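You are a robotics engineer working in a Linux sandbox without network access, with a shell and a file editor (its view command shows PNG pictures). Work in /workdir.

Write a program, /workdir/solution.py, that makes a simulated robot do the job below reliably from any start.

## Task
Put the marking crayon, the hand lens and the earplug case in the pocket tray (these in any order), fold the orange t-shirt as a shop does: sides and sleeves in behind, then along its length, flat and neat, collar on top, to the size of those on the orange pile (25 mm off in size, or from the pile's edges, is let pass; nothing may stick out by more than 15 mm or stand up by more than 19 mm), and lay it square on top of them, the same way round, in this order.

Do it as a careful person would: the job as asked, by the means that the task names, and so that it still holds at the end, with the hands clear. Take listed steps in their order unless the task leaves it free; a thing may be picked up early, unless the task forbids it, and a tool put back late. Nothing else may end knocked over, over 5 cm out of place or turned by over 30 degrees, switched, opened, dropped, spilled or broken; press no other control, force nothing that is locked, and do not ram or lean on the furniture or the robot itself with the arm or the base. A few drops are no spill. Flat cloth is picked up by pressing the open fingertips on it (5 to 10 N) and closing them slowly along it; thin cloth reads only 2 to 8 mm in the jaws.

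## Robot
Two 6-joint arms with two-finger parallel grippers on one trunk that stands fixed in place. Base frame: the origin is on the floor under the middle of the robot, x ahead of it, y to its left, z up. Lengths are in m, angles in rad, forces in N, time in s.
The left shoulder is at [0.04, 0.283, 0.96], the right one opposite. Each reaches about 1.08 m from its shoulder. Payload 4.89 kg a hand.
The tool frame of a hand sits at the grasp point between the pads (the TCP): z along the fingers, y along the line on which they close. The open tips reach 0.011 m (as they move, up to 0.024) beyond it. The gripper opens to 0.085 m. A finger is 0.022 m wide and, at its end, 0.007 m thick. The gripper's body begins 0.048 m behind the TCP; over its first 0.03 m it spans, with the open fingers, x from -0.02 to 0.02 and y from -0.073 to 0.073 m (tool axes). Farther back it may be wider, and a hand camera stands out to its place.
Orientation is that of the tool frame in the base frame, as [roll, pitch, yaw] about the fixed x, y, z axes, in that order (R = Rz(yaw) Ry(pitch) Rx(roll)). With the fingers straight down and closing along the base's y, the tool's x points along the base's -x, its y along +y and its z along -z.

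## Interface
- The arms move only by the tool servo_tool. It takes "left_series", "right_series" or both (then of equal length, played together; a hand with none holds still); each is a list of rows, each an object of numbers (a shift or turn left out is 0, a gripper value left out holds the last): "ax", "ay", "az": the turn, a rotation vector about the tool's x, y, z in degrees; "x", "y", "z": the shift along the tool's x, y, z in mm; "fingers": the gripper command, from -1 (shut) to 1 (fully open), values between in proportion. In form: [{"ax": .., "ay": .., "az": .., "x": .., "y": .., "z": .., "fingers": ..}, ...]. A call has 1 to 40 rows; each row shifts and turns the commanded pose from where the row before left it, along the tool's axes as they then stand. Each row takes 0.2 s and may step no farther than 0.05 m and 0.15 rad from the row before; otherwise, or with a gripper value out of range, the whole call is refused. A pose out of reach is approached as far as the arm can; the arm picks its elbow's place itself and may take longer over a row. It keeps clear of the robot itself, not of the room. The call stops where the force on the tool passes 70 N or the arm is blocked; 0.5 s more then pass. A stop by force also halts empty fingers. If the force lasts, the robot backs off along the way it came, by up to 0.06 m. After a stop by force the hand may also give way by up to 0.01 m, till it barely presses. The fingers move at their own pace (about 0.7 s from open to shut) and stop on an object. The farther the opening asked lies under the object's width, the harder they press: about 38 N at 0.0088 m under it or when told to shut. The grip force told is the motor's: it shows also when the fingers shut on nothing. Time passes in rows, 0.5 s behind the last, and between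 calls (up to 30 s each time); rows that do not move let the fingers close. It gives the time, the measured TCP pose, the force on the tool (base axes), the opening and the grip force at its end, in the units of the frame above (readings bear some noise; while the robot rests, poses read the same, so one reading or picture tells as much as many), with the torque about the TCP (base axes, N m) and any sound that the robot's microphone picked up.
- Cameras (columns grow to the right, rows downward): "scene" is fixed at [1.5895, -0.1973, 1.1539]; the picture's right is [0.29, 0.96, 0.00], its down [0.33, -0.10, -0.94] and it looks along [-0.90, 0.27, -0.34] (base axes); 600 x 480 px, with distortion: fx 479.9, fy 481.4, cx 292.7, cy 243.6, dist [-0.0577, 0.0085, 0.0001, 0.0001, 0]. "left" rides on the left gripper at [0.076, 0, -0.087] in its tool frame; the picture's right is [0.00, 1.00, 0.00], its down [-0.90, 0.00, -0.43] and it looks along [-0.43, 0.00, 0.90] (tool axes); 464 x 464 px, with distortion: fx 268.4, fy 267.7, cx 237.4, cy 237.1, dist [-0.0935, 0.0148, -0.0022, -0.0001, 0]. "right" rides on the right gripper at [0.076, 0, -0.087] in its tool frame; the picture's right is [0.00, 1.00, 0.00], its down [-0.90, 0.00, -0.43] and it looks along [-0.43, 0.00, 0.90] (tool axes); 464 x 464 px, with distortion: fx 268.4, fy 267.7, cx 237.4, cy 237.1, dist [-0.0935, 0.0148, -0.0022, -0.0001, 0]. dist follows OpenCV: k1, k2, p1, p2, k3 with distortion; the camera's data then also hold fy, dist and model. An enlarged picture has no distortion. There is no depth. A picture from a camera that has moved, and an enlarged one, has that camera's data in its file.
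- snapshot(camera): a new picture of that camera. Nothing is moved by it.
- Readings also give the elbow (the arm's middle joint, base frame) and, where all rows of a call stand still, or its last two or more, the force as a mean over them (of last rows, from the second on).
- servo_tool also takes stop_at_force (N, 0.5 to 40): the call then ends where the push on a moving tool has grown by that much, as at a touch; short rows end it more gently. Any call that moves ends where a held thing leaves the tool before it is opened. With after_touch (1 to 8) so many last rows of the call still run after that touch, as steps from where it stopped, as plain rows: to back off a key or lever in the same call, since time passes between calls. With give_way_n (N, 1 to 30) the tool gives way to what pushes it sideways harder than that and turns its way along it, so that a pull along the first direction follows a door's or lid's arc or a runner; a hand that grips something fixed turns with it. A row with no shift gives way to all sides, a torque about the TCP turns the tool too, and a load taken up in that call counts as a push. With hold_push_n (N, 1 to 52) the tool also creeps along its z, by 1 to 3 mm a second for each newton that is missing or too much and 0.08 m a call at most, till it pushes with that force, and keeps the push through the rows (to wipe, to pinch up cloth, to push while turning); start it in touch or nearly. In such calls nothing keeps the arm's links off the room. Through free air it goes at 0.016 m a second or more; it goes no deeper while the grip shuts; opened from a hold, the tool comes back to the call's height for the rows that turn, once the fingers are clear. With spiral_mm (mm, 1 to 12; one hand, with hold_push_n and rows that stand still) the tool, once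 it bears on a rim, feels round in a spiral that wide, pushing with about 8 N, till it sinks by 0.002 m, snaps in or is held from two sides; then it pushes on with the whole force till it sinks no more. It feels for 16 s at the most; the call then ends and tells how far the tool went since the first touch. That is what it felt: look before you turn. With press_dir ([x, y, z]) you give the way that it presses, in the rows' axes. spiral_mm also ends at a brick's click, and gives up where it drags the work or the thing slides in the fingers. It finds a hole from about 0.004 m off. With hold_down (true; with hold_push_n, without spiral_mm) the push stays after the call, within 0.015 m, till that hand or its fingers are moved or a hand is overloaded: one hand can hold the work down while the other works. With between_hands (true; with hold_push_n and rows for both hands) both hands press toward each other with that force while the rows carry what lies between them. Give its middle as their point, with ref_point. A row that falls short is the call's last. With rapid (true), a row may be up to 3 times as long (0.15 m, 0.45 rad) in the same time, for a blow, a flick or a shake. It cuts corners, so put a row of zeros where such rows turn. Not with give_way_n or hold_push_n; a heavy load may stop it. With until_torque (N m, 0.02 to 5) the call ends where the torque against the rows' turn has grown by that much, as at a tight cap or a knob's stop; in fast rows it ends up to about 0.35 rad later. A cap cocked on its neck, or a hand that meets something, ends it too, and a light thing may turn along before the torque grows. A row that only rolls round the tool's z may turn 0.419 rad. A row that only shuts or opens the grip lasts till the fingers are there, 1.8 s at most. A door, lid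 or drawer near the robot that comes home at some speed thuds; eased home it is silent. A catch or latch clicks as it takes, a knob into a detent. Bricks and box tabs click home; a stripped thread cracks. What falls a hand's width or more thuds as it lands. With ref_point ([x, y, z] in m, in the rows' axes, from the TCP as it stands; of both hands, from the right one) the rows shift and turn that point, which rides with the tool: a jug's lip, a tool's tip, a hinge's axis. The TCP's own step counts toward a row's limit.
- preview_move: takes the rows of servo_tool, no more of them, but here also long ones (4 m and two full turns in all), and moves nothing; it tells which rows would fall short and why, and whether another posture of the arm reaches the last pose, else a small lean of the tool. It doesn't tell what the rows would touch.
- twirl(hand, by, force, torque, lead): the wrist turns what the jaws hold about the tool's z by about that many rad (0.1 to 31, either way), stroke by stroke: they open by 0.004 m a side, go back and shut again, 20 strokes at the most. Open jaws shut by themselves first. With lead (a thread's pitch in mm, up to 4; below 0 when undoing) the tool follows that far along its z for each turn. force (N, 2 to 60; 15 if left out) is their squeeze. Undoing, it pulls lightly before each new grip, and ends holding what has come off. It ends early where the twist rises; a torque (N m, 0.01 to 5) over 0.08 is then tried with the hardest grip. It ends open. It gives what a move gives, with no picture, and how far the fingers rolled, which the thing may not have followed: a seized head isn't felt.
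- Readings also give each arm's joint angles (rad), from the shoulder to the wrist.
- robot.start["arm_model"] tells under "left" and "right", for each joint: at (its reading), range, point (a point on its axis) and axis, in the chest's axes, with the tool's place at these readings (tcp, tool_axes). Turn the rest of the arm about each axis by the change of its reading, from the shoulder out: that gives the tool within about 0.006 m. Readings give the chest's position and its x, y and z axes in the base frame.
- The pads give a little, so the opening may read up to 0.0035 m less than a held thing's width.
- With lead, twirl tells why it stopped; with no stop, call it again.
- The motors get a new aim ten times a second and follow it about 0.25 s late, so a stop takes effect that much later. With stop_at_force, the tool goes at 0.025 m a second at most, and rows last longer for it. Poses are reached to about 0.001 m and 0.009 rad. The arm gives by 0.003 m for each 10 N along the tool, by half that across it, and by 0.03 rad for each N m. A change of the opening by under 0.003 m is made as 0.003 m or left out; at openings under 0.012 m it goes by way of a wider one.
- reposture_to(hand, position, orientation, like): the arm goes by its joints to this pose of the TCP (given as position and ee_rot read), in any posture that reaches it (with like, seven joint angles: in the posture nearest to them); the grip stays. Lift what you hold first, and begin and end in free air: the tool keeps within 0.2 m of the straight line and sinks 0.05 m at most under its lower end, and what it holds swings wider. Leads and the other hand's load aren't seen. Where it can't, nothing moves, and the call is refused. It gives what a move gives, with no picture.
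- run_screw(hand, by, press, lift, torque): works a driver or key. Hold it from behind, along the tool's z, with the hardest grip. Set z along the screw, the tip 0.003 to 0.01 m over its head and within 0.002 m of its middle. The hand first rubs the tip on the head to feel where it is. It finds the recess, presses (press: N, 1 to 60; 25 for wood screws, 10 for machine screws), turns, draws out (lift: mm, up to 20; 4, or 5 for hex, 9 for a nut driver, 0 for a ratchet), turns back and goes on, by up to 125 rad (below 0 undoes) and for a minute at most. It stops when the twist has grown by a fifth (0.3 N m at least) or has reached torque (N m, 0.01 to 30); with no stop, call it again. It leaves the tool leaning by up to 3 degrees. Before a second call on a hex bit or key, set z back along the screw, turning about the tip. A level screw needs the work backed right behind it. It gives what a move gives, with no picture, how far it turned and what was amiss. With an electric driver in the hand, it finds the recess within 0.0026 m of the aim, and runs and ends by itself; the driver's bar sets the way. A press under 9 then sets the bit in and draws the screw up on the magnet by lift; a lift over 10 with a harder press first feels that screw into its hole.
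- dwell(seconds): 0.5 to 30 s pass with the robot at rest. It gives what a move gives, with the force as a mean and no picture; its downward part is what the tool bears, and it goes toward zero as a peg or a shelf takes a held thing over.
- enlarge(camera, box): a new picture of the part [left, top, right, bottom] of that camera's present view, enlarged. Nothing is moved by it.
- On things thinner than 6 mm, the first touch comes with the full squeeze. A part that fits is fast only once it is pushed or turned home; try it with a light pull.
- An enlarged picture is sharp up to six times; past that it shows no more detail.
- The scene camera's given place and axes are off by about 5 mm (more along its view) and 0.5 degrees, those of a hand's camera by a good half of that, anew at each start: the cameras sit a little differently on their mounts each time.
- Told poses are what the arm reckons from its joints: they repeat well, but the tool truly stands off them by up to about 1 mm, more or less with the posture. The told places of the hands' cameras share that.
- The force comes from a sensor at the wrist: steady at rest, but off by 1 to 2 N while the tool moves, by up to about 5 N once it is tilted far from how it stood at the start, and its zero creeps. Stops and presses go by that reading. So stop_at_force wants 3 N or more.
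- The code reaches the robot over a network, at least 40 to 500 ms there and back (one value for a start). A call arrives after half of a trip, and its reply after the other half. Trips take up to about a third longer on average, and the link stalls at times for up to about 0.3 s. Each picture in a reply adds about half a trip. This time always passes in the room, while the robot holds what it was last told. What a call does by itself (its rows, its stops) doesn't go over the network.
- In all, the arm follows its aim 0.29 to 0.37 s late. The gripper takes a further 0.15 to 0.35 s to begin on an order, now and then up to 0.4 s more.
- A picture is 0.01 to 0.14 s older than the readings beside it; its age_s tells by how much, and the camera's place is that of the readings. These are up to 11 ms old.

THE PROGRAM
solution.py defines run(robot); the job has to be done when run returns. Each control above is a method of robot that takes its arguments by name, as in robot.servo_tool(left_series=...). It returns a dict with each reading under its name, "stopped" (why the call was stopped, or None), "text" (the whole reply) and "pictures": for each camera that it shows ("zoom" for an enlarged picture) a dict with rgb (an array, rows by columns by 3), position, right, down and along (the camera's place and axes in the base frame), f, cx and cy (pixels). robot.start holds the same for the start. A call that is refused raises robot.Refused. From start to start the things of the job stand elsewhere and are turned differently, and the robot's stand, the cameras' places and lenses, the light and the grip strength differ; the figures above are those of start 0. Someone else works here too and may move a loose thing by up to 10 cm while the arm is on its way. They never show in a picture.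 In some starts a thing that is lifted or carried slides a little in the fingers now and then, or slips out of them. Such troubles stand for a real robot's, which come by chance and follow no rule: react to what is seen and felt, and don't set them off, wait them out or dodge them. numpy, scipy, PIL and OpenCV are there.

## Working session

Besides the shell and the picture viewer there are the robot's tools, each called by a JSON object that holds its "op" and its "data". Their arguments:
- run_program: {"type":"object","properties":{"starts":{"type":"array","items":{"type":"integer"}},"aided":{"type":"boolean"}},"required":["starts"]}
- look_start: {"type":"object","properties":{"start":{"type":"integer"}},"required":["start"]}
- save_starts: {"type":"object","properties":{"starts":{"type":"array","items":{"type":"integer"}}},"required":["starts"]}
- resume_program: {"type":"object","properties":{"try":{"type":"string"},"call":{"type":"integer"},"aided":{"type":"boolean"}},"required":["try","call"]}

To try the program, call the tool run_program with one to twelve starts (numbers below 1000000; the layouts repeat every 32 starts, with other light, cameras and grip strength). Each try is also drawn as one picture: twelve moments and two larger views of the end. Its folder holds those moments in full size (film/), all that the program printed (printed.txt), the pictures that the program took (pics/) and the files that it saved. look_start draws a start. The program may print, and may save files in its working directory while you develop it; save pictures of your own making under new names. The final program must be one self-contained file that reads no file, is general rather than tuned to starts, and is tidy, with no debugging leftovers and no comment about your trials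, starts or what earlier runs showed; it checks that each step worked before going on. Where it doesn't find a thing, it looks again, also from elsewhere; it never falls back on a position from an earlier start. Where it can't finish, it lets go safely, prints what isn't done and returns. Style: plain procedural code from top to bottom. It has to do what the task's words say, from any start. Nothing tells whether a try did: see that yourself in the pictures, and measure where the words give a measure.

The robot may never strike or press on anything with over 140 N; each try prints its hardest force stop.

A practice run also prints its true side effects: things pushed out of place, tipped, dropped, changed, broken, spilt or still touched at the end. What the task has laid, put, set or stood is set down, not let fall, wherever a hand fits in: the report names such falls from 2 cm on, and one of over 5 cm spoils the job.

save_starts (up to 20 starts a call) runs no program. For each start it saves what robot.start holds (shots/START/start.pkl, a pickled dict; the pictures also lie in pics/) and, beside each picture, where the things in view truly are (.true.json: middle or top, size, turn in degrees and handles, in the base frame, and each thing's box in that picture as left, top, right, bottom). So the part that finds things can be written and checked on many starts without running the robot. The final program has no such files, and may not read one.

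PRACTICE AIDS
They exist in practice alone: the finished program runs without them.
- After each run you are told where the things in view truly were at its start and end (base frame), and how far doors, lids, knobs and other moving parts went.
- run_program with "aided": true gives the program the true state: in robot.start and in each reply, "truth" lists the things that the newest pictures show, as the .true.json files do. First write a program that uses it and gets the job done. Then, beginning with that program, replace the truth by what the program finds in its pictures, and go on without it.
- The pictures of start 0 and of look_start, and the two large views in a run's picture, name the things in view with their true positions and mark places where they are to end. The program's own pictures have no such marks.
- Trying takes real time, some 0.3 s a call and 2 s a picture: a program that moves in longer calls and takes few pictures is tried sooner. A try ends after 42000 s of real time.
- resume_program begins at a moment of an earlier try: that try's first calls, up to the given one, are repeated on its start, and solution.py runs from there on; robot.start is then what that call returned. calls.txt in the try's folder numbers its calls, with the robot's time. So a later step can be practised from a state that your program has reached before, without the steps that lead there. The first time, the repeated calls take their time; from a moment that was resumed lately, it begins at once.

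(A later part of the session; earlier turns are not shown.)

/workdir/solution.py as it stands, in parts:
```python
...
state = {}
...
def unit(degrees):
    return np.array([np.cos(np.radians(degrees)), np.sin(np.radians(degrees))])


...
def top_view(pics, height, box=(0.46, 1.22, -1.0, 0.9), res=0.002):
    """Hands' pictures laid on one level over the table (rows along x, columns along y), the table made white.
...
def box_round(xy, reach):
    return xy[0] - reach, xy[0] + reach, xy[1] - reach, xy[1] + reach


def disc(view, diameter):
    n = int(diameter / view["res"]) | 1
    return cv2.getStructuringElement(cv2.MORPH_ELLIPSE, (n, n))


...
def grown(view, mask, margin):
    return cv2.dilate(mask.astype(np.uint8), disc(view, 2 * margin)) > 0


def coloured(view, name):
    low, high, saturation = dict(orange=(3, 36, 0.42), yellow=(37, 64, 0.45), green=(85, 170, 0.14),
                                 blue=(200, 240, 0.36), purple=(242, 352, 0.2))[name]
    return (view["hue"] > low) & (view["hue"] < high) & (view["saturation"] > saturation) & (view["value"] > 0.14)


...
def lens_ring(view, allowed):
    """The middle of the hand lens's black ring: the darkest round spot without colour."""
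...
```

```bash
cd /workdir; cat > tmp/t4.py <<'E'
import sys,glob,pickle,time,os; os.chdir('/workdir/tmp')
exec(open('/workdir/solution.py').read())
state['t0']=0; state['reply']={'time':0}
L=lambda f:pickle.load(open(f,'rb'))
cells=[]
for s in (481,694):
    fs=[f for f in sorted(glob.glob('/workdir/runs/013_start%d/p*_I_left*'%s))]
    for f in fs[::-1]:
        p,t=L(f)
        if p['position'][2]<1.1 and p['position'][1]<-0.1:
            v=top_view([p],0.011,box_round((0.635,-0.27),0.15),0.001)
            r=lens_ring(v,v['x']>0.584); print(f,r,state['score'])
            im=np.clip(v['rgb'][...,::-1]*170,0,255).astype(np.uint8).copy()
            cv2.circle(im,tuple(int(c) for c in ((r-v['xy'][0,0])/0.001)[::-1]),14,(0,255,0),1)
            cells+= [cv2.resize(p['rgb'][...,::-1],(300,300)),cv2.resize(im,(300,300))]; break
cv2.imwrite('o.png',np.hstack(cells))
E
python3 tmp/t4.py;  grep -E "items|close|relay|picked|slide|STOP" runs/013_start765/log.txt | cut -c1-210 | head -40
```

```text
/workdir/runs/013_start481/p063_I_left.pkl [ 0.72  -0.157] 0.116524294
/workdir/runs/013_start694/p063_I_left.pkl [ 0.736 -0.158] 0.11436303
[16|5.9] items {'marking crayon': ([0.665, -0.296], 29), 'earplug case': ([0.84, -0.315], -23), 'hand lens': ([0.848, -0.253], 4)} ['marking crayon', 'earplug case', 'hand lens'] 0.1578862
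[28|14.1] close left marking crayon {'centre': array([ 0.66068396, -0.29873114]), 'length': 0.09, 'width': 0.018, 'heading': 29.05460548400879} None
[37|17.9] items {'marking crayon': ([0.665, -0.297], 29), 'earplug case': ([0.84, -0.314], -23), 'hand lens': ([0.848, -0.252], 0)} ['marking crayon', 'earplug case', 'hand lens'] 0.1547974
[50|26.6] close right marking crayon {'centre': array([ 0.66633093, -0.2946134 ]), 'length': 0.09, 'width': 0.018, 'heading': 29.357755661010742} [ 0.666 -0.295  0.768 29.358  0.     0.   ]
[62|34.7] picked l [0.498 0.599 1.08 ] F[-0.3, 0.8, -0.8] g85.3/0 | r [ 0.666 -0.294  0.782] F[0.2, -0.7, -0.6] g18.9/24
[62|34.7] relay [ 0.628 -0.278] [  0.628  -0.278   0.768 -45.      0.      0.   ]
[90|48.9] items {'marking crayon': ([0.626, -0.28], -45), 'earplug case': ([0.84, -0.315], -23), 'hand lens': ([0.848, -0.252], 0)} ['marking crayon', 'earplug case', 'hand lens'] 0.15755516
[102|57.5] close left marking crayon {'centre': array([ 0.62275012, -0.27725003]), 'length': 0.09, 'width': 0.018, 'heading': -45.0} [  0.623  -0.277   0.768 -45.      0.     -0.   ]
[114|65.5] picked l [ 0.623 -0.277  0.782] F[-0.9, 1.1, -1.9] g18.9/24 | r [ 0.501 -0.6    1.079] F[-0.4, -0.7, 0.1] g85.3/0
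[147|80.3] items {'marking crayon': ([0.811, 0.404], 66), 'earplug case': ([0.84, -0.315], -23), 'hand lens': ([0.848, -0.253], 4)} ['earplug case', 'hand lens'] 0.15381476
[160|89.4] close right earplug case {'centre': array([ 0.83996552, -0.31541385]), 'length': 0.055, 'width': 0.038, 'heading': -23.198593139648438} [  0.84   -0.315   0.766 -23.199   0.     -0.   ]
[174|98.2] picked l [0.5   0.599 1.08 ] F[-0.1, 1.0, -1.0] g85.3/0 | r [ 0.84  -0.315  0.781] F[-0.4, 0.0, -1.2] g38.1/30
[174|98.2] relay [ 0.628 -0.278] [  0.628  -0.278   0.766 -45.      0.      0.   ]
[202|112.2] items {'marking crayon': ([0.811, 0.404], 66), 'earplug case': ([0.626, -0.279], -45), 'hand lens': ([0.848, -0.253], 4)} ['earplug case', 'hand lens'] 0.16066644
[213|120.3] close left earplug case {'centre': array([ 0.62325012, -0.27675003]), 'length': 0.055, 'width': 0.038, 'heading': -45.0} [  0.623  -0.277   0.766 -45.      0.     -0.   ]
[227|129.2] picked l [ 0.623 -0.276  0.78 ] F[-0.4, 0.7, -1.8] g38.1/30 | r [ 0.5   -0.601  1.08 ] F[0.1, -0.3, -0.2] g84.8/0
[260|145.3] items {'marking crayon': ([0.811, 0.404], 65), 'earplug case': ([0.868, 0.38], 63), 'hand lens': ([0.846, -0.253], 4)} ['hand lens'] 0.1599656
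[261|145.3] slide {'centre': array([ 0.84604385, -0.25325562]), 'heading': 4.0, 'length': 0.055, 'width': 0.025} [ 0.025 -0.043]
[312|164.1] items {'marking crayon': ([0.811, 0.404], 66), 'earplug case': ([0.869, 0.379], 66), 'hand lens': ([0.872, -0.295], 4)} ['hand lens'] 0.15312287
[325|171.9] close right hand lens {'centre': array([ 0.87208769, -0.29451123]), 'heading': 4.0, 'length': 0.055, 'width': 0.025} [ 0.872 -0.295  0.767  4.     0.     0.   ]
[345|180.7] picked l [0.499 0.6   1.078] F[-0.6, 1.1, -1.7] g84.8/0 | r [ 0.872 -0.295  0.782] F[0.0, -0.1, -0.9] g22.7/18
[345|180.7] relay [ 0.628 -0.278] [  0.628  -0.278   0.767 -45.      0.      0.   ]
[387|194.4] items {'marking crayon': ([0.811, 0.404], 66), 'earplug case': ([0.869, 0.38], 66), 'hand lens': ([0.625, -0.277], -44)} ['hand lens'] 0.12178035
[403|202.3] close left hand lens {'centre': array([ 0.74069729, -0.16696147]), 'heading': 76.0, 'length': 0.055, 'width': 0.025} [  0.741  -0.167   0.763 -14.      0.     -0.   ]
[413|206.0] close left hand lens {'centre': array([ 0.62074917, -0.28245762]), 'heading': -44.0, 'length': 0.055, 'width': 0.025} [  0.621  -0.282   0.767 -44.      0.     -0.   ]
[420|209.8] close left hand lens {'centre': array([ 0.74239458, -0.17192294]), 'heading': 76.0, 'length': 0.055, 'width': 0.025} [  0.742  -0.172   0.763 -14.      0.     -0.   ]
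[588|218.8] picked l [ 0.742 -0.172  0.778] F[-0.5, 0.6, -1.4] g45.9/0 | r [ 0.5   -0.599  1.079] F[-0.2, -0.5, -0.2] g84.8/0
[677|233.8] items {'marking crayon': ([0.811, 0.404], 65), 'earplug case': ([0.868, 0.379], 66), 'hand lens': ([0.625, -0.277], -44)} ['hand lens'] 0.1232659
[692|241.9] close left hand lens {'centre': array([ 0.73710377, -0.217     ]), 'heading': 44.0, 'length': 0.055, 'width': 0.025} None
[703|245.4] items {'marking crayon': ([0.811, 0.404], 66), 'earplug case': ([0.87, 0.378], 65), 'hand lens': ([0.626, -0.281], -48)} ['hand lens'] 0.11077318
[719|253.8] close left hand lens {'centre': array([ 0.74100753, -0.22412724]), 'heading': 44.0, 'length': 0.055, 'width': 0.025} None
[730|257.6] items {'marking crayon': ([0.811, 0.406], 65), 'earplug case': ([0.869, 0.38], 63), 'hand lens': ([0.622, -0.285], -48)} ['hand lens'] 0.14557554
[745|265.4] close left hand lens {'centre': array([ 0.62500753, -0.27511954]), 'heading': -44.0, 'length': 0.055, 'width': 0.025} [  0.625  -0.275   0.767 -44.      0.     -0.   ]
[764|274.4] picked l [ 0.626 -0.275  0.782] F[-0.9, 0.6, -2.2] g21.9/18 | r [ 0.499 -0.599  1.08 ] F[-0.8, 0.5, -0.3] g84.8/0
[805|289.6] items {'marking crayon': ([0.811, 0.406], 66), 'earplug case': ([0.868, 0.38], 66), 'hand lens': ([0.926, 0.36], 64)} [] 0.1351394
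[6631|482.8] STOP the left hand fell short l [0.86  0.384 1.074] F[-2.3, 0.7, -2.2] g4.1/30 | r [0.614 0.367 1.069] F[-1.2, -0.8, -0.3] g4.1/31
```

View /workdir/tmp/o.png

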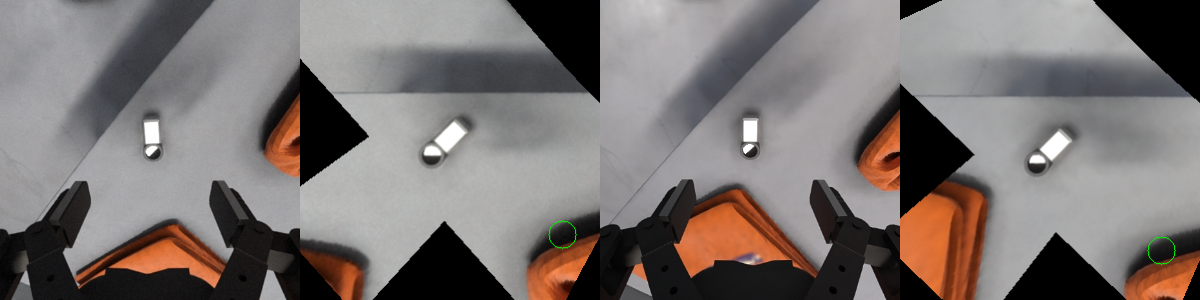

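```bash
cd /workdir; cat > tmp/t5.py <<'E'
import sys,glob,pickle,time,os; os.chdir('/workdir/tmp')
exec(open('/workdir/solution.py').read())
L=lambda f:pickle.load(open(f,'rb'))
if not os.path.exists('lens.pk'):
    data=[]
    for d in sorted(glob.glob('/workdir/runs/01[23]_start*')):
        n=int(d.split('start')[-1])%32; edge=.63 if n in(4,6,17,18,28) else .58
        fs=sorted(glob.glob(d+'/p*_I_*')); seenpos=set()
        for i,f in enumerate(fs):
            p,t=L(f); T={x['name']:x for x in t or []}; th=T.get('hand lens')
            if not th or th['centre'][2]>0.756: continue
            key=(tuple(np.round(p['position'],2)),tuple(np.round(th['centre'],2)))
            if key in seenpos: continue
            seenpos.add(key)
            near=p['position'][2]<1.1
            c=np.array(th['centre'][:2])
            if not near and abs(c[1]-p['position'][1])>0.36: continue
            v=top_view([p],0.011,box_round(c,0.15),0.001) if near else top_view([p],0.012,(0.46,1.22,p['position'][1]-0.36,p['position'][1]+0.36))
            if not v['seen'][np.linalg.norm(v['xy']-c,axis=2)<0.04].all(): continue
            ty=T['pocket tray']['centre'][1] if 'pocket tray' in T and 'centre' in T['pocket tray'] else c[1]+.5
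            ok=(v['x']>edge+.004)&(v['y']<max(ty,c[1])+.13)&(v['y']>min(c[1]-.2,ty-1.1))
            data.append((f,near,{k:(a.astype(np.float32) if k in('hue','saturation','value','xy') else a) for k,a in v.items() if k in('hue','saturation','value','seen','xy','res')},ok,c))
    pickle.dump(data,open('lens.pk','wb'))
data=L('lens.pk'); print(len(data),sum(d[1] for d in data))
def mean_over(img,k): return cv2.filter2D(img,-1,k/k.sum())
def score(view,mode):
    chroma=view["saturation"]*view["value"]
    black=np.clip(mode[0]-view["value"],0,0.3)*(chroma<0.12)*view["seen"]
    spot=mean_over(black,disc(view,0.022)); around=mean_over(black,disc(view,0.06))
    steps=[np.round(0.024/view['res']*unit(a)).astype(int) for a in range(0,180,15)]
    fl=np.max([np.minimum(np.roll(spot,s,(0,1)),np.roll(spot,-s,(0,1))) for s in steps],0)
    return (spot-mode[1]*around-mode[2]*fl)*~grown(view,coloured(view,"orange"),0.009)
for mode in ((.5,1.5,0),(.5,1,1),(.5,1.5,1),(.6,1,1),(.6,1.5,1),(.7,1,1),(.5,1,2)):
    R=[]
    for f,near,v,ok,c in data:
        s=score(v,mode)*ok; d=np.linalg.norm(v['xy']-c,axis=2)
        R.append((near,s[d<0.03].max(),s[d>0.04].max()))
    R=np.array(R)
    print(mode,*['| n%d true %s false %s wrong %d'%(k,np.round(np.percentile(R[R[:,0]==k,1],[0,3,10,50]),3),np.round(np.percentile(R[R[:,0]==k,2],[50,90,97,100]),3),((R[:,0]==k)&(R[:,2]>R[:,1])).sum()) for k in(0,1)])
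E
python3 tmp/t5.py
```

```text
200 58
(0.5, 1.5, 0) | n0 true [0.    0.035 0.085 0.147] false [0.045 0.089 0.156 0.164] wrong 9 | n1 true [0.028 0.059 0.081 0.146] false [0.067 0.14  0.145 0.146] wrong 15
(0.5, 1, 1) | n0 true [0.    0.038 0.093 0.164] false [0.037 0.077 0.179 0.184] wrong 7 | n1 true [0.031 0.065 0.09  0.163] false [0.079 0.159 0.171 0.177] wrong 12
(0.5, 1.5, 1) | n0 true [0.    0.035 0.085 0.147] false [0.029 0.063 0.146 0.151] wrong 7 | n1 true [0.028 0.059 0.081 0.143] false [0.063 0.117 0.123 0.131] wrong 8
(0.6, 1, 1) | n0 true [0.    0.058 0.16  0.205] false [0.057 0.104 0.18  0.188] wrong 6 | n1 true [0.048 0.084 0.131 0.198] false [0.111 0.166 0.173 0.176] wrong 7
(0.6, 1.5, 1) | n0 true [0.    0.051 0.139 0.18 ] false [0.043 0.078 0.136 0.148] wrong 5 | n1 true [0.044 0.077 0.118 0.167] false [0.075 0.113 0.125 0.132] wrong 3
(0.7, 1, 1) | n0 true [0.    0.084 0.184 0.221] false [0.067 0.119 0.171 0.179] wrong 5 | n1 true [0.083 0.097 0.161 0.202] false [0.108 0.169 0.171 0.173] wrong 4
(0.5, 1, 2) | n0 true [0.    0.038 0.093 0.164] false [0.033 0.073 0.172 0.18 ] wrong 7 | n1 true [0.031 0.065 0.09  0.162] false [0.076 0.159 0.167 0.169] wrong 13
```

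```bash
cd /workdir; python3 - <<'E'
s=open('tmp/t5.py').read()
s=s[:s.index('for mode in')]+'''
cells=[]
for mode in ((.7,1.5,1),(.75,1.5,1),(.65,1.5,1.5),(.8,1.2,1),(.7,2,1)):
    R=[]
    for f,near,v,ok,c in data:
        s=score(v,mode)*ok; d=np.linalg.norm(v['xy']-c,axis=2)
        R.append((near,s[d<0.03].max(),s[d>0.04].max()))
        if mode==(.7,1.5,1) and (R[-1][2]>0.1 or R[-1][1]<0.11):
            p=L(f)[0]; w=v['xy'][np.unravel_index(np.argmax(s*(d>0.04)),s.shape)]
            for q,val in ((c,R[-1][1]),(w,R[-1][2])):
                im=np.clip(top_view([p],0.011,box_round(q,0.06),0.001)['rgb'][:119,:119,::-1]*170,0,255).astype(np.uint8).copy()
                cv2.putText(im,'%s %d %.2f'%(f.split('start')[1][:3],near,val),(1,11),0,.4,(0,255,0),1); cells.append(im)
    R=np.array(R)
    print(mode,*['| n%d true %s false %s wrong %d'%(k,np.round(np.percentile(R[R[:,0]==k,1],[0,3,10,50]),3),np.round(np.percentile(R[R[:,0]==k,2],[50,90,97,100]),3),((R[:,0]==k)&(R[:,2]>R[:,1])).sum()) for k in(0,1)])
while len(cells)%12: cells.append(cells[0]*0)
cv2.imwrite('o.png',np.vstack([np.hstack(cells[i:i+12]) for i in range(0,len(cells),12)]))
'''
open('tmp/t6.py','w').write(s)
E
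python3 tmp/t6.py
```

```text
200 58
(0.7, 1.5, 1) | n0 true [0.    0.074 0.146 0.191] false [0.054 0.094 0.127 0.136] wrong 5 | n1 true [0.074 0.087 0.13  0.17 ] false [0.066 0.11  0.127 0.136] wrong 2
(0.75, 1.5, 1) | n0 true [0.    0.073 0.135 0.191] false [0.06  0.109 0.126 0.135] wrong 6 | n1 true [0.079 0.083 0.107 0.16 ] false [0.069 0.114 0.129 0.137] wrong 3
(0.65, 1.5, 1.5) | n0 true [0.    0.062 0.151 0.188] false [0.044 0.083 0.127 0.137] wrong 5 | n1 true [0.053 0.082 0.133 0.168] false [0.067 0.111 0.12  0.132] wrong 2
(0.8, 1.2, 1) | n0 true [0.    0.074 0.137 0.206] false [0.078 0.133 0.146 0.161] wrong 8 | n1 true [0.069 0.086 0.108 0.176] false [0.095 0.14  0.151 0.16 ] wrong 6
(0.7, 2, 1) | n0 true [0.    0.06  0.11  0.164] false [0.04  0.078 0.097 0.107] wrong 6 | n1 true [0.059 0.066 0.084 0.135] false [0.042 0.074 0.089 0.103] wrong 0
```

View /workdir/tmp/o.png

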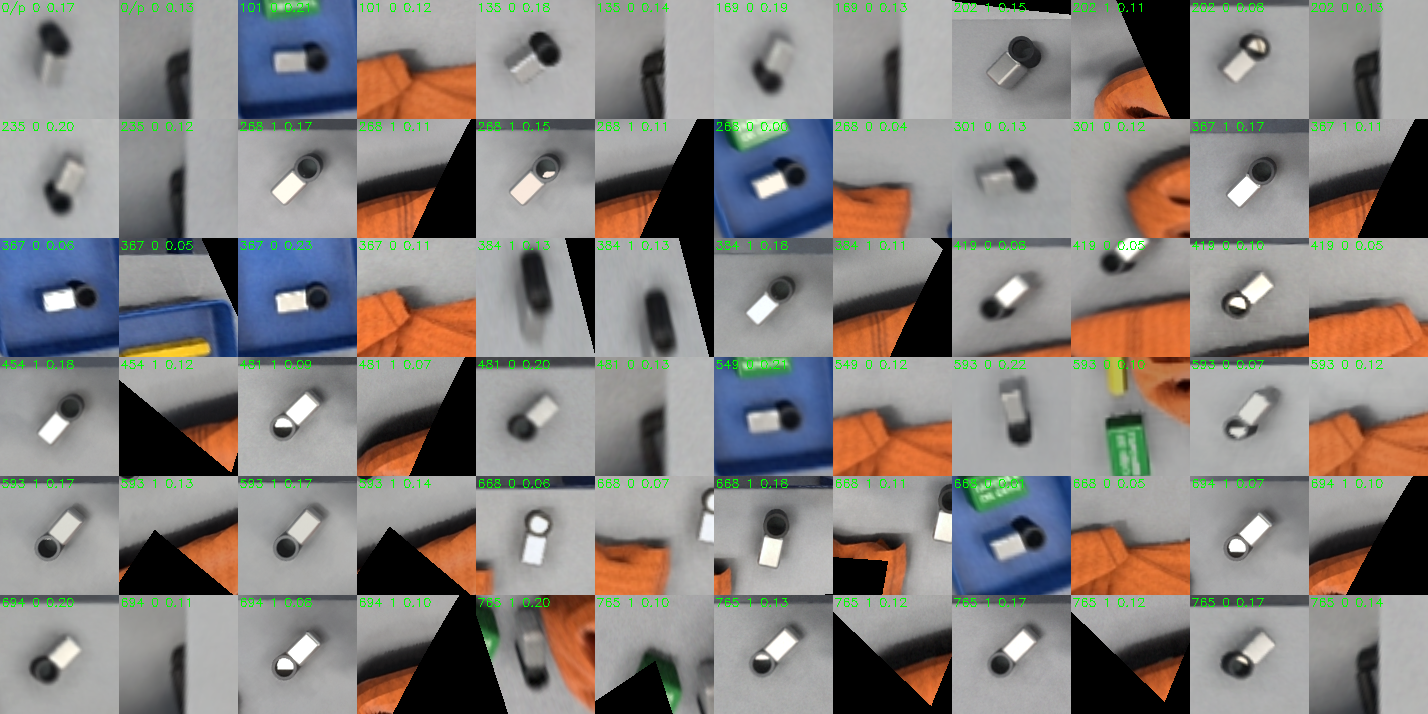

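```bash
cd /workdir && ls && wc -l src/*.py && cat src/a_base.py
```

```text
dev
pics
runs
shots
solution.py
src
start0
tmp
   250 src/a_base.py
   206 src/a_base_old.py
   261 src/b_vision.py
   189 src/b_vision_old.py
   225 src/c_items.py
   413 src/d_cloth.py
   323 src/d_cloth_old.py
    41 src/e_run.py
   202 src/x1.py
    44 src/x2.py
  2154 total
import cv2
import numpy as np
from scipy import ndimage, stats
from scipy.spatial.transform import Rotation
import os, pickle, time  #DBG

# A hand's pose is [x, y, z, yaw, lean_x, lean_y] in m and degrees: the fingers point down, are
# turned by yaw (0: closing along y, camera toward the robot) and then lean toward (lean_x, lean_y).

TABLE = 0.74
TRAY_HEIGHT = 0.03
PILE_HEIGHT = 0.039
SHIRT_LENGTH = 0.685
PRINT_WIDTH = 0.186
ITEMS = {"marking crayon": (0.09, 0.018), "earplug case": (0.055, 0.038), "hand lens": (0.055, 0.025)}
HANDS = ("left", "right")
SIDE = {"left": 1, "right": -1}
DOWN = np.diag([-1.0, 1.0, -1.0])
FULL_GAP = 0.085
OTHER = {"left": "right", "right": "left"}
OTHER_VIEWS = ((0.0, 0.0), (0.06, -0.15), (0.06, 0.15), (-0.04, -0.25), (-0.04, 0.25))
GIVE = np.array([0.00015, 0.00015, 0.0003])

state = {}
V = {}  #DBG


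class Trouble(Exception):
    """A step cannot be finished."""

def log(*a):  #DBG
    with open("log.txt", "a") as f:  #DBG
        print("[%.0f|%.1f]" % (time.time() - state["t0"], state["reply"]["time"]), *[np.round(v, 3) if isinstance(v, (np.ndarray, float)) else v for v in a], file=f)  #DBG
def st():  #DBG
    r = state["reply"]  #DBG
    return " | ".join("%s %s F%s g%.1f/%.0f" % (h[0], np.round(r[h + "_position"], 3), r[h + "_wrist_force"], r[h + "_finger_gap"] * 1000, r[h + "_grip_force"]) for h in HANDS)  #DBG
def shirt_truth():  #DBG
    for t in state.get("truth") or []:  #DBG
        if t["name"] == "orange t-shirt":  #DBG
            return t  #DBG
def film(tag):  #DBG
    state["tag"] = tag; picture("scene"); t = shirt_truth()  #DBG
    log(tag, st(), *([t.get(k) for k in ("own_corners", "neck", "top_z")] if t else []))  #DBG

# ---------------------------------------------------------------- geometry


def unit(degrees):
    return np.array([np.cos(np.radians(degrees)), np.sin(np.radians(degrees))])


def heading(v):
    return float(np.degrees(np.arctan2(v[1], v[0])))


def turned(v, degrees):
    c, s = unit(degrees)
    return np.asarray(v, float) @ np.array([[c, s], [-s, c]])


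def wrap(angle, period=360):
    return (angle + period / 2) % period - period / 2


def make_pose(xy, z, yaw=0.0, lean=(0.0, 0.0)):
    return np.array([xy[0], xy[1], z, yaw, lean[0], lean[1]], float)


def at_height(pose, z):
    return np.r_[pose[:2], z, pose[3:]]


def swing(lean):
    return cv2.Rodrigues(np.radians([lean[1], -lean[0], 0.0]))[0]


def axes_of(pose):
    c, s = unit(pose[3])
    return swing(pose[4:]) @ np.array([[c, -s, 0], [s, c, 0], [0, 0, 1]]) @ DOWN


def pose_of(position, axes):
    z = axes[:, 2]
    lean = np.degrees(np.arccos(np.clip(-z[2], -1, 1))) * unit(heading(z))
    return np.r_[position, heading((swing(lean).T @ axes @ DOWN)[:, 0]), lean]


def tip_length(gap):
    """How far the fingertips stand out beyond the TCP at this opening."""
    return float(np.interp(gap, [0.02, 0.04, 0.06, 0.085], [0.0236, 0.0219, 0.0184, 0.0104]))


def reachable(hand, pose, spare=0.004):
    """Whether the arm reaches the pose, with its wrist and camera clear of the table."""
    axes = axes_of(pose)
    base = np.array([0.06, 0.42 * SIDE[hand], 0.96])
    offset = -0.133 * SIDE[hand]
    wrist = pose[:3] - 0.242 * axes[:, 2] - base
    radius = np.hypot(wrist[0], wrist[1])
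    if radius < 0.2:
        return False
    across = np.r_[unit(heading(wrist) - np.degrees(np.arcsin(offset / radius)) + 90), 0]
    outward = np.cross(axes[:, 2], across)
    outward /= np.linalg.norm(outward)
    forearm_end = wrist - offset * across - 0.1 * outward
    camera = pose[:3] + axes @ [0.076, 0, -0.087]
    return bool(np.linalg.norm(forearm_end) < 0.816 - spare
                and outward @ axes[:, 0] < 0.965
                and base[2] + forearm_end[2] > TABLE + 0.115
                and camera[2] > TABLE + 0.055)


def outward_of(hand, xy):
    """The heading in which a lean gains the hand most reach at this spot."""
    return heading(np.asarray(xy) - [0.06, 0.29 * SIDE[hand]])


def leaned(hand, pose):
    """The pose with the least extra lean that brings it within reach."""
    options = (pose + np.r_[0, 0, 0, 0, extra * unit(outward_of(hand, pose[:2]))] for extra in range(0, 50, 2))
    return next((option for option in options if reachable(hand, option)), pose)


def tips_at(hand, xy, height, yaw, lean=(0.0, 0.0), gap=0.0, toward=None, most=74):
    """The pose with the fingertips at this height over a spot, leaning on as far as reach demands, or None."""
    toward = outward_of(hand, xy) if toward is None else toward
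    for extra in range(0, most + 1, 2):
        pose = make_pose(xy, TABLE + height, yaw, np.asarray(lean) + extra * unit(toward))
        axes = axes_of(pose)
        pose[:3] -= tip_length(gap) * axes[:, 2]
        pose[2] += 0.011 * abs(axes[2, 0]) + (gap / 2 + 0.007) * abs(axes[2, 1])
        if reachable(hand, pose):
            return pose
    return None


def level_tips(hand, xy, height, yaw, gap, lean=0.0, most=36):
    """As tips_at, but leaning only square to the jaws, so that both fingertips stay at one height."""
    toward = yaw if unit(yaw) @ unit(outward_of(hand, xy)) > 0 else yaw + 180
    return tips_at(hand, xy, height, yaw, lean * unit(toward), gap, toward, most)


def raised(pose, by):
    return at_height(pose, pose[2] + by)


# ---------------------------------------------------------------- motion


def reading(hand, name):
    return np.array(state["reply"][hand + "_" + name], float)


def measured(hand):
    axes = Rotation.from_euler("xyz", reading(hand, "ee_rot")).as_matrix()
    return pose_of(reading(hand, "position"), axes)


def where(hand):
    """The pose that the hand was last sent to."""
    return state["aim"][hand].copy()


def finger_value(gap):
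    return float(np.clip(2 * gap / FULL_GAP - 1, -1, 1))


def play(tracks, gaps=None, **options):
    """Runs one pose a row for each hand in tracks; gaps gives the opening of each row or of all."""
    count = len(next(iter(tracks.values())))
    for first in range(0, count, 40):
        series = {}
        for hand, track in tracks.items():
            before, rows = state["aim"][hand], []
            gap = (gaps or {}).get(hand)
            for i, pose in enumerate(track[first:first + 40], first):
                axes = axes_of(before)
                shift = axes.T @ (pose[:3] - before[:3]) * 1000
                turn = Rotation.from_matrix(axes.T @ axes_of(pose)).as_rotvec(degrees=True)
                row = {k: round(float(v), 4) for k, v in zip(("x", "y", "z", "ax", "ay", "az"), np.r_[shift, turn])}
                if gap is not None:
                    row["fingers"] = finger_value(gap[i] if np.ndim(gap) else gap)
                rows.append(row)
                before = pose
            series[hand + "_series"] = rows
            state["aim"][hand] = np.array(before, float)
        reply = state["reply"] = state["robot"].servo_tool(**series, **options)
        stopped = reply["stopped"]
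        for hand in tracks:
            aim, now = state["aim"][hand], measured(hand)
            axes = axes_of(now)
            now[:3] -= axes @ (GIVE * (axes.T @ reading(hand, "wrist_force")))
            now[3] = aim[3] + wrap(now[3] - aim[3])
            miss = now[:2] - aim[:2] if "hold_push_n" in options else now[:3] - aim[:3]
            if not stopped and np.linalg.norm(miss) > 0.012:
                stopped = "the %s hand fell short" % hand
                log("SHORT", hand, aim, now, reply["text"][:200].replace("\n", " "))  #DBG
            state["aim"][hand] = now
        if stopped:
            if "as much as was asked" not in stopped: log("STOP", stopped[:120], st())  #DBG
            return stopped
    return None


def move(ways, step=0.048, gaps=None, **options):
    """Moves each hand through its list of poses, the hands together. Returns why it stopped, or None."""
    turn = 20 if options.get("rapid") else 8
    tracks = {hand: [] for hand in ways}
    now = {hand: where(hand) for hand in ways}
    for goals in zip(*ways.values()):
        change = {hand: np.asarray(goal, float) - now[hand] for hand, goal in zip(ways, goals)}
        count = max(max(np.linalg.norm(d[:3]) / step, np.linalg.norm(d[3:]) / turn) for d in change.values())
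        count = max(1, int(np.ceil(count)))
        for hand in ways:
            tracks[hand] += [now[hand] + change[hand] * (i + 1) / count for i in range(count)]
            now[hand] = tracks[hand][-1]
    return play(tracks, gaps, **options)


def travel(goals, gaps=None, clear=0.87):
    """Takes empty hands to their goals by way of a clear height."""
    if any(goal is None for goal in goals.values()):
        raise Trouble("a place is out of reach")
    for rapid in (True, False, False):
        ways = {hand: [] for hand in goals}
        if any(where(hand)[2] < clear - 0.03 for hand in goals):
            for hand in goals:
                ways[hand] += [leaned(hand, at_height(where(hand), max(where(hand)[2], clear)))]
        for hand, goal in goals.items():
            ways[hand] = 2 * ways[hand] + [goal if goal[2] >= clear else leaned(hand, at_height(goal, clear))]
        stopped = move(ways, 0.11 if rapid else 0.048, gaps, rapid=rapid)
        if not stopped and any(goal[2] < clear for goal in goals.values()):
            stopped = move({hand: [goal] for hand, goal in goals.items()}, 0.025)
        if not stopped:
            return
        move({hand: [raised(where(hand), 0.03) - [0.03, 0, 0, 0, 0, 0]] for hand in goals})
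    raise Trouble("the hands cannot get to their places")


def set_gaps(gaps):
    return play({hand: [where(hand)] for hand in gaps}, gaps)


def gap_of(hand):
    return float(reading(hand, "finger_gap"))


def parking(hand):
    return make_pose((0.5, 0.6 * SIDE[hand]), 1.08)
```

```bash
cd /workdir && cat src/b_vision.py
```

```text
# ---------------------------------------------------------------- vision


def picture(camera):
    reply = state["robot"].snapshot(camera=camera)
    state["truth"] = reply.get("truth"); state["n"] = state.get("n", 0) + 1  #DBG
    pickle.dump((dict(reply["pictures"][camera], camera=camera), reply.get("truth")), open("p%03d_%s_%s.pkl" % (state["n"], state.get("tag", ""), camera), "wb"))  #DBG
    return reply["pictures"][camera]


def look_down(hand, y, x=0.66):
    return leaned(hand, make_pose((x, y), 1.22, 0, (12, 0)))


def look_round(shift=(0.0, 0.0), apart=0.25):
    """A picture from each hand, from high over the table."""
    travel({hand: look_down(hand, state["middle"] + apart * SIDE[hand] + shift[1], 0.66 + shift[0]) for hand in HANDS},
           {hand: FULL_GAP for hand in HANDS})
    return [picture(hand) for hand in HANDS]


def project(pic, points):
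    """Pixels of base-frame points, and their undistorted directions in the picture."""
    d = np.asarray(points, float) - pic["position"]
    depth = np.maximum(d @ pic["along"], 1e-3)
    x, y = d @ pic["right"] / depth, d @ pic["down"] / depth
    k1, k2, p1, p2, k3 = pic["dist"]
    r2 = np.minimum(x * x + y * y, 2.5)
    gain = 1 + r2 * (k1 + r2 * (k2 + r2 * k3))
    u = x * gain + 2 * p1 * x * y + p2 * (r2 + 2 * x * x)
    v = y * gain + p1 * (r2 + 2 * y * y) + 2 * p2 * x * y
    return pic["cx"] + pic["f"] * u, pic["cy"] + pic["fy"] * v, x, y


def top_view(pics, height, box=(0.46, 1.22, -1.0, 0.9), res=0.002):
    """Hands' pictures laid on one level over the table (rows along x, columns along y), the table made white.

    Each spot is taken from the nearest camera that sees it.
    """
    x, y = np.meshgrid(np.arange(box[0], box[1], res), np.arange(box[2], box[3], res), indexing="ij")
    spots = np.stack([x, y, np.full_like(x, TABLE + height)], -1)
    rgb, eye = np.zeros(spots.shape, np.float32), np.full(spots.shape, 9.0, np.float32)
    for pic in pics:
        u, v, right, down = project(pic, spots)
        rows, columns = pic["rgb"].shape[:2]
        clear_of_fingers = (down < 0.125) | ((np.abs(right) < 0.24) & (down < 0.5))
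        use = (u > 1) & (u < columns - 2) & (v > 1) & (v < rows - 2) & clear_of_fingers
        use &= np.abs(y - pic["position"][1]) < np.abs(y - eye[..., 1])
        laid = cv2.remap(pic["rgb"], np.float32(np.clip(u, -9, 9999)), np.float32(np.clip(v, -9, 9999)), cv2.INTER_LINEAR)
        pixels = pic["rgb"][:rows * 3 // 5:3, ::3].reshape(-1, 3).astype(np.float32)
        grey = pixels[(np.ptp(pixels, axis=1) < 0.22 * pixels.max(1)) & (pixels.max(1) > 70)]
        white = np.percentile(grey, 65, axis=0) if len(grey) > 100 else np.full(3, 160.0)
        rgb[use], eye[use] = laid[use] / white, pic["position"]
    hue, saturation, value = cv2.split(cv2.cvtColor(rgb, cv2.COLOR_RGB2HSV))
    return dict(rgb=rgb, hue=hue, saturation=saturation, value=value, seen=eye[..., 2] < 9, eye=eye,
                x=x, y=y, xy=spots[..., :2], height=height, res=res)


def box_round(xy, reach):
    return xy[0] - reach, xy[0] + reach, xy[1] - reach, xy[1] + reach


def disc(view, diameter):
    n = int(diameter / view["res"]) | 1
    return cv2.getStructuringElement(cv2.MORPH_ELLIPSE, (n, n))


def opened(view, mask, diameter):
    return cv2.morphologyEx(mask.astype(np.uint8), cv2.MORPH_OPEN, disc(view, diameter)) > 0


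def closed(view, mask, diameter):
    return cv2.morphologyEx(mask.astype(np.uint8), cv2.MORPH_CLOSE, disc(view, diameter)) > 0


def grown(view, mask, margin):
    return cv2.dilate(mask.astype(np.uint8), disc(view, 2 * margin)) > 0


def coloured(view, name):
    low, high, saturation = dict(orange=(3, 36, 0.42), yellow=(37, 64, 0.45), green=(85, 170, 0.14),
                                 blue=(200, 240, 0.36), purple=(242, 352, 0.2))[name]
    return (view["hue"] > low) & (view["hue"] < high) & (view["saturation"] > saturation) & (view["value"] > 0.14)


def blobs(view, mask, least_area):
    """The connected parts of a mask with their holes filled, the largest first."""
    outlines = cv2.findContours(mask.astype(np.uint8), cv2.RETR_EXTERNAL, cv2.CHAIN_APPROX_SIMPLE)[0]
    return [cv2.drawContours(np.zeros(mask.shape, np.uint8), [outline], -1, 1, cv2.FILLED) > 0
            for outline in sorted(outlines, key=cv2.contourArea, reverse=True)
            if cv2.contourArea(outline) * view["res"] ** 2 >= least_area]


def area_of(view, mask):
    return mask.sum() * view["res"] ** 2


def rectangle(points):
    """The least rectangle round the points; its heading is that of the long side."""
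    centre, (a, b), angle = cv2.minAreaRect((points * 1000).astype(np.float32))
    if a < b:
        a, b, angle = b, a, angle + 90
    return dict(centre=np.array(centre) / 1000, length=a / 1000, width=b / 1000, heading=wrap(angle, 180))


def inside(rect, points, margin=0.0):
    local = turned(np.asarray(points) - rect["centre"], -rect["heading"])
    return (np.abs(local[..., 0]) < rect["length"] / 2 + margin) & (np.abs(local[..., 1]) < rect["width"] / 2 + margin)


def spot_of(rect, along, across=0.0):
    return rect["centre"] + turned([along, across], rect["heading"])


def corners_of(rect):
    return np.array([spot_of(rect, a * rect["length"] / 2, b * rect["width"] / 2) for a in (-1, 1) for b in (-1, 1)])


def hidden_by(view, rect, height, margin):
    """The part of a view that shows a block of this outline and height."""
    eye = view["eye"]
    scale = (eye[..., 2:] - TABLE - height) / (eye[..., 2:] - TABLE - view["height"])
    return inside(rect, view["xy"], margin) | inside(rect, eye[..., :2] + (view["xy"] - eye[..., :2]) * scale, margin)


def wholly_seen(view, mask):
    return not (grown(view, mask, 0.006) & ~view["seen"]).any()


def edge_line(points, outward, low, high):
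    """The outline's edge on one side, between two places along it: the heading of its normal and its offset."""
    local = turned(points, -outward)
    places = np.arange(low, high, 0.01)
    far = np.array([local[np.abs(local[:, 1] - place) < 0.005, 0].max(initial=-9) for place in places])
    if (far > -9).sum() < 5:
        raise Trouble("an edge of the shirt cannot be made out")
    slope, offset = stats.theilslopes(far[far > -9], places[far > -9], method="joint")[:2]
    return outward - np.degrees(np.arctan(slope)), offset / np.hypot(1, slope)


def ends_of(points, normal, offset, inset):
    """The two spots of a line that lie just inside the outline, from right to left as seen along its normal."""
    local = turned(points, -normal)
    along = local[np.abs(local[:, 0] - offset) < 0.008, 1]
    if len(along) == 0:
        raise Trouble("a fold line misses the shirt")
    return turned([offset, along.min() + inset], normal), turned([offset, along.max() - inset], normal)


def find_table_edge(pics):
    """The x of the table's near edge: the sharp line along y that all pictures have at the same place."""
    scores = []
    for pic in pics:
        view = top_view([pic], 0.0)
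        grey = cv2.blur(view["rgb"].mean(2), (21, 1))
        step = np.abs(grey[3:] - grey[:-3])
        fair = ndimage.minimum_filter(view["seen"] & (view["saturation"] < 0.2), (9, 21))[2:-1]
        sharp = step - ndimage.median_filter(step, (15, 1))
        scores.append((np.minimum(sharp, 0.03) * fair).sum(1) / np.maximum(fair.sum(1), 150))
    score = np.min([ndimage.maximum_filter1d(s, 7) for s in scores], 0) + 0.2 * np.mean(scores, 0)
    x = view["x"][2:-1, 0]
    return float(x[np.argmax(np.where(x < 0.8, score, -1))])


def find_table_end(pic, start, side):
    """The y at which the table's top ends, on going outward from start to the left (1) or right (-1)."""
    view = top_view([pic], 0.0, (state["edge"] + 0.03, state["edge"] + 0.45, start - 0.4, start + 0.4))
    colour = cv2.blur(view["rgb"], (1, 21))
    step = np.abs(colour[:, 3:] - colour[:, :-3]).max(2)
    fair = ndimage.minimum_filter(view["seen"], (21, 9))[:, 2:-1]
    sharp = np.median(np.where(fair, step - ndimage.median_filter(step, (1, 15)), 1), 0)
    beyond = (view["y"][0, 2:-1] - start) * side
    return start + side * beyond[(beyond > 0) & (sharp > 0.02)].min(initial=0.35)


def find_tray(pic):
    view = top_view([pic], TRAY_HEIGHT - 0.004)
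    for blob in blobs(view, opened(view, closed(view, coloured(view, "blue"), 0.008), 0.004), 0.012):
        rect = rectangle(view["xy"][blob])
        if 0.19 < rect["length"] < 0.26 and 0.115 < rect["width"] < 0.18 and wholly_seen(view, blob):
            return rect
    return None


def find_pile(pic, near=None, beside=None):
    """The outline of the pile of folded shirts; it is to cover the spot near, and the outline beside is no part of it."""
    view = top_view([pic], PILE_HEIGHT - 0.007, (0.36, 1.26, -1.1, 0.5))
    mask = coloured(view, "orange") & ~(inside(beside, view["xy"], 0.012) if beside else np.False_)
    for blob in blobs(view, opened(view, mask, 0.006), 0.06):
        rect = rectangle(view["xy"][blob])
        full = area_of(view, blob) > 0.84 * rect["length"] * rect["width"]
        if (full and 1.1 < rect["length"] / rect["width"] < 1.5 and wholly_seen(view, blob)
                and (near is None or inside(rect, near))):
            return rect
    return None


def find_shirt(pics, height=0.006):
    """The loose shirt: the points that it covers, and those of the print on its chest."""
    view = top_view(pics, height)
    free = ~hidden_by(view, state["pile"], PILE_HEIGHT, 0.008)
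    cloth = closed(view, (coloured(view, "orange") | coloured(view, "purple")) & free, 0.008)
    found = blobs(view, opened(view, cloth, 0.006), 0.02)
    cv2.imwrite(state.get("tag", "") + ".png", np.clip(view["rgb"][..., ::-1] * 170, 0, 255).astype(np.uint8))  #DBG
    if not found:
        return None
    red, blue = view["rgb"][..., 0], view["rgb"][..., 2]
    printed = (red < 1.5 * blue) & ~grown(view, ~found[0], 0.008)
    ink = blobs(view, closed(view, opened(view, printed, 0.006), 0.03), 0.001)
    return dict(points=view["xy"][found[0]], area=area_of(view, found[0]), ink=view["xy"][ink[0]] if ink else None)


def lens_ring(view, allowed):
    """The middle of the hand lens's black ring: the darkest round spot without colour."""
    chroma = view["saturation"] * view["value"]
    black = np.clip(0.5 - view["value"], 0, 0.3) * (chroma < 0.12) * view["seen"]
    spot = cv2.filter2D(black, -1, disc(view, 0.022) / disc(view, 0.022).sum())
    around = cv2.filter2D(black, -1, disc(view, 0.06) / disc(view, 0.06).sum())
    score = (spot - 1.5 * around) * (allowed & ~grown(view, coloured(view, "orange"), 0.009))
    best = np.unravel_index(np.argmax(score), score.shape)
    state["score"] = score[best]  #DBG
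    return view["xy"][best] if score[best] > 0.075 else None


def lens_heading(view, ring):
    """The way from the ring to the steel cover: the cover's sides and end show as edges there."""
    grey = cv2.GaussianBlur(view["rgb"].mean(2), (0, 0), 0.0007 / view["res"])
    plain = ~grown(view, coloured(view, "orange") | coloured(view, "green") | coloured(view, "yellow"), 0.002)
    gx, gy = [np.where(plain, g, 0) / view["res"] for g in np.gradient(grey)]

    def edge(angle, along, across, normal):
        spots = ring + turned(np.stack(np.broadcast_arrays(along, across), -1), angle)
        index = np.moveaxis((spots - view["xy"][0, 0]) / view["res"], -1, 0)
        n = unit(angle + normal)
        slope = n[0] * ndimage.map_coordinates(gx, index, order=1) + n[1] * ndimage.map_coordinates(gy, index, order=1)
        return np.sqrt(np.abs(slope.mean(1)).max())

    run = np.linspace(0.016, 0.037, 12)[None]
    side = np.linspace(0.006, 0.016, 11)[:, None]
    end = np.linspace(0.036, 0.048, 13)[:, None]
    return max(range(-180, 180, 4), key=lambda a: edge(a, run, side, 90) + edge(a, run, -side, 90)
               + edge(a, end, np.linspace(-0.007, 0.007, 8)[None], 0))


def find_item(view, name, allowed):
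    """The outline of a small item among the allowed spots of a view, or None."""
    length, width = ITEMS[name]
    if name == "hand lens":
        ring = lens_ring(view, allowed)
        if ring is None:
            return None
        angle = lens_heading(view, ring)
        return dict(centre=ring + 0.018 * unit(angle), heading=wrap(angle, 180), length=length, width=width)
    mask = coloured(view, "green" if name == "earplug case" else "yellow") & allowed
    for blob in blobs(view, grown(view, mask, 0.004), 0.3 * length * width):
        rect = rectangle(view["xy"][blob & mask])
        if 0.45 * length < rect["length"] < 1.5 * length and rect["width"] > width - 0.011:
            return dict(rect, length=length, width=width)
    return None
```

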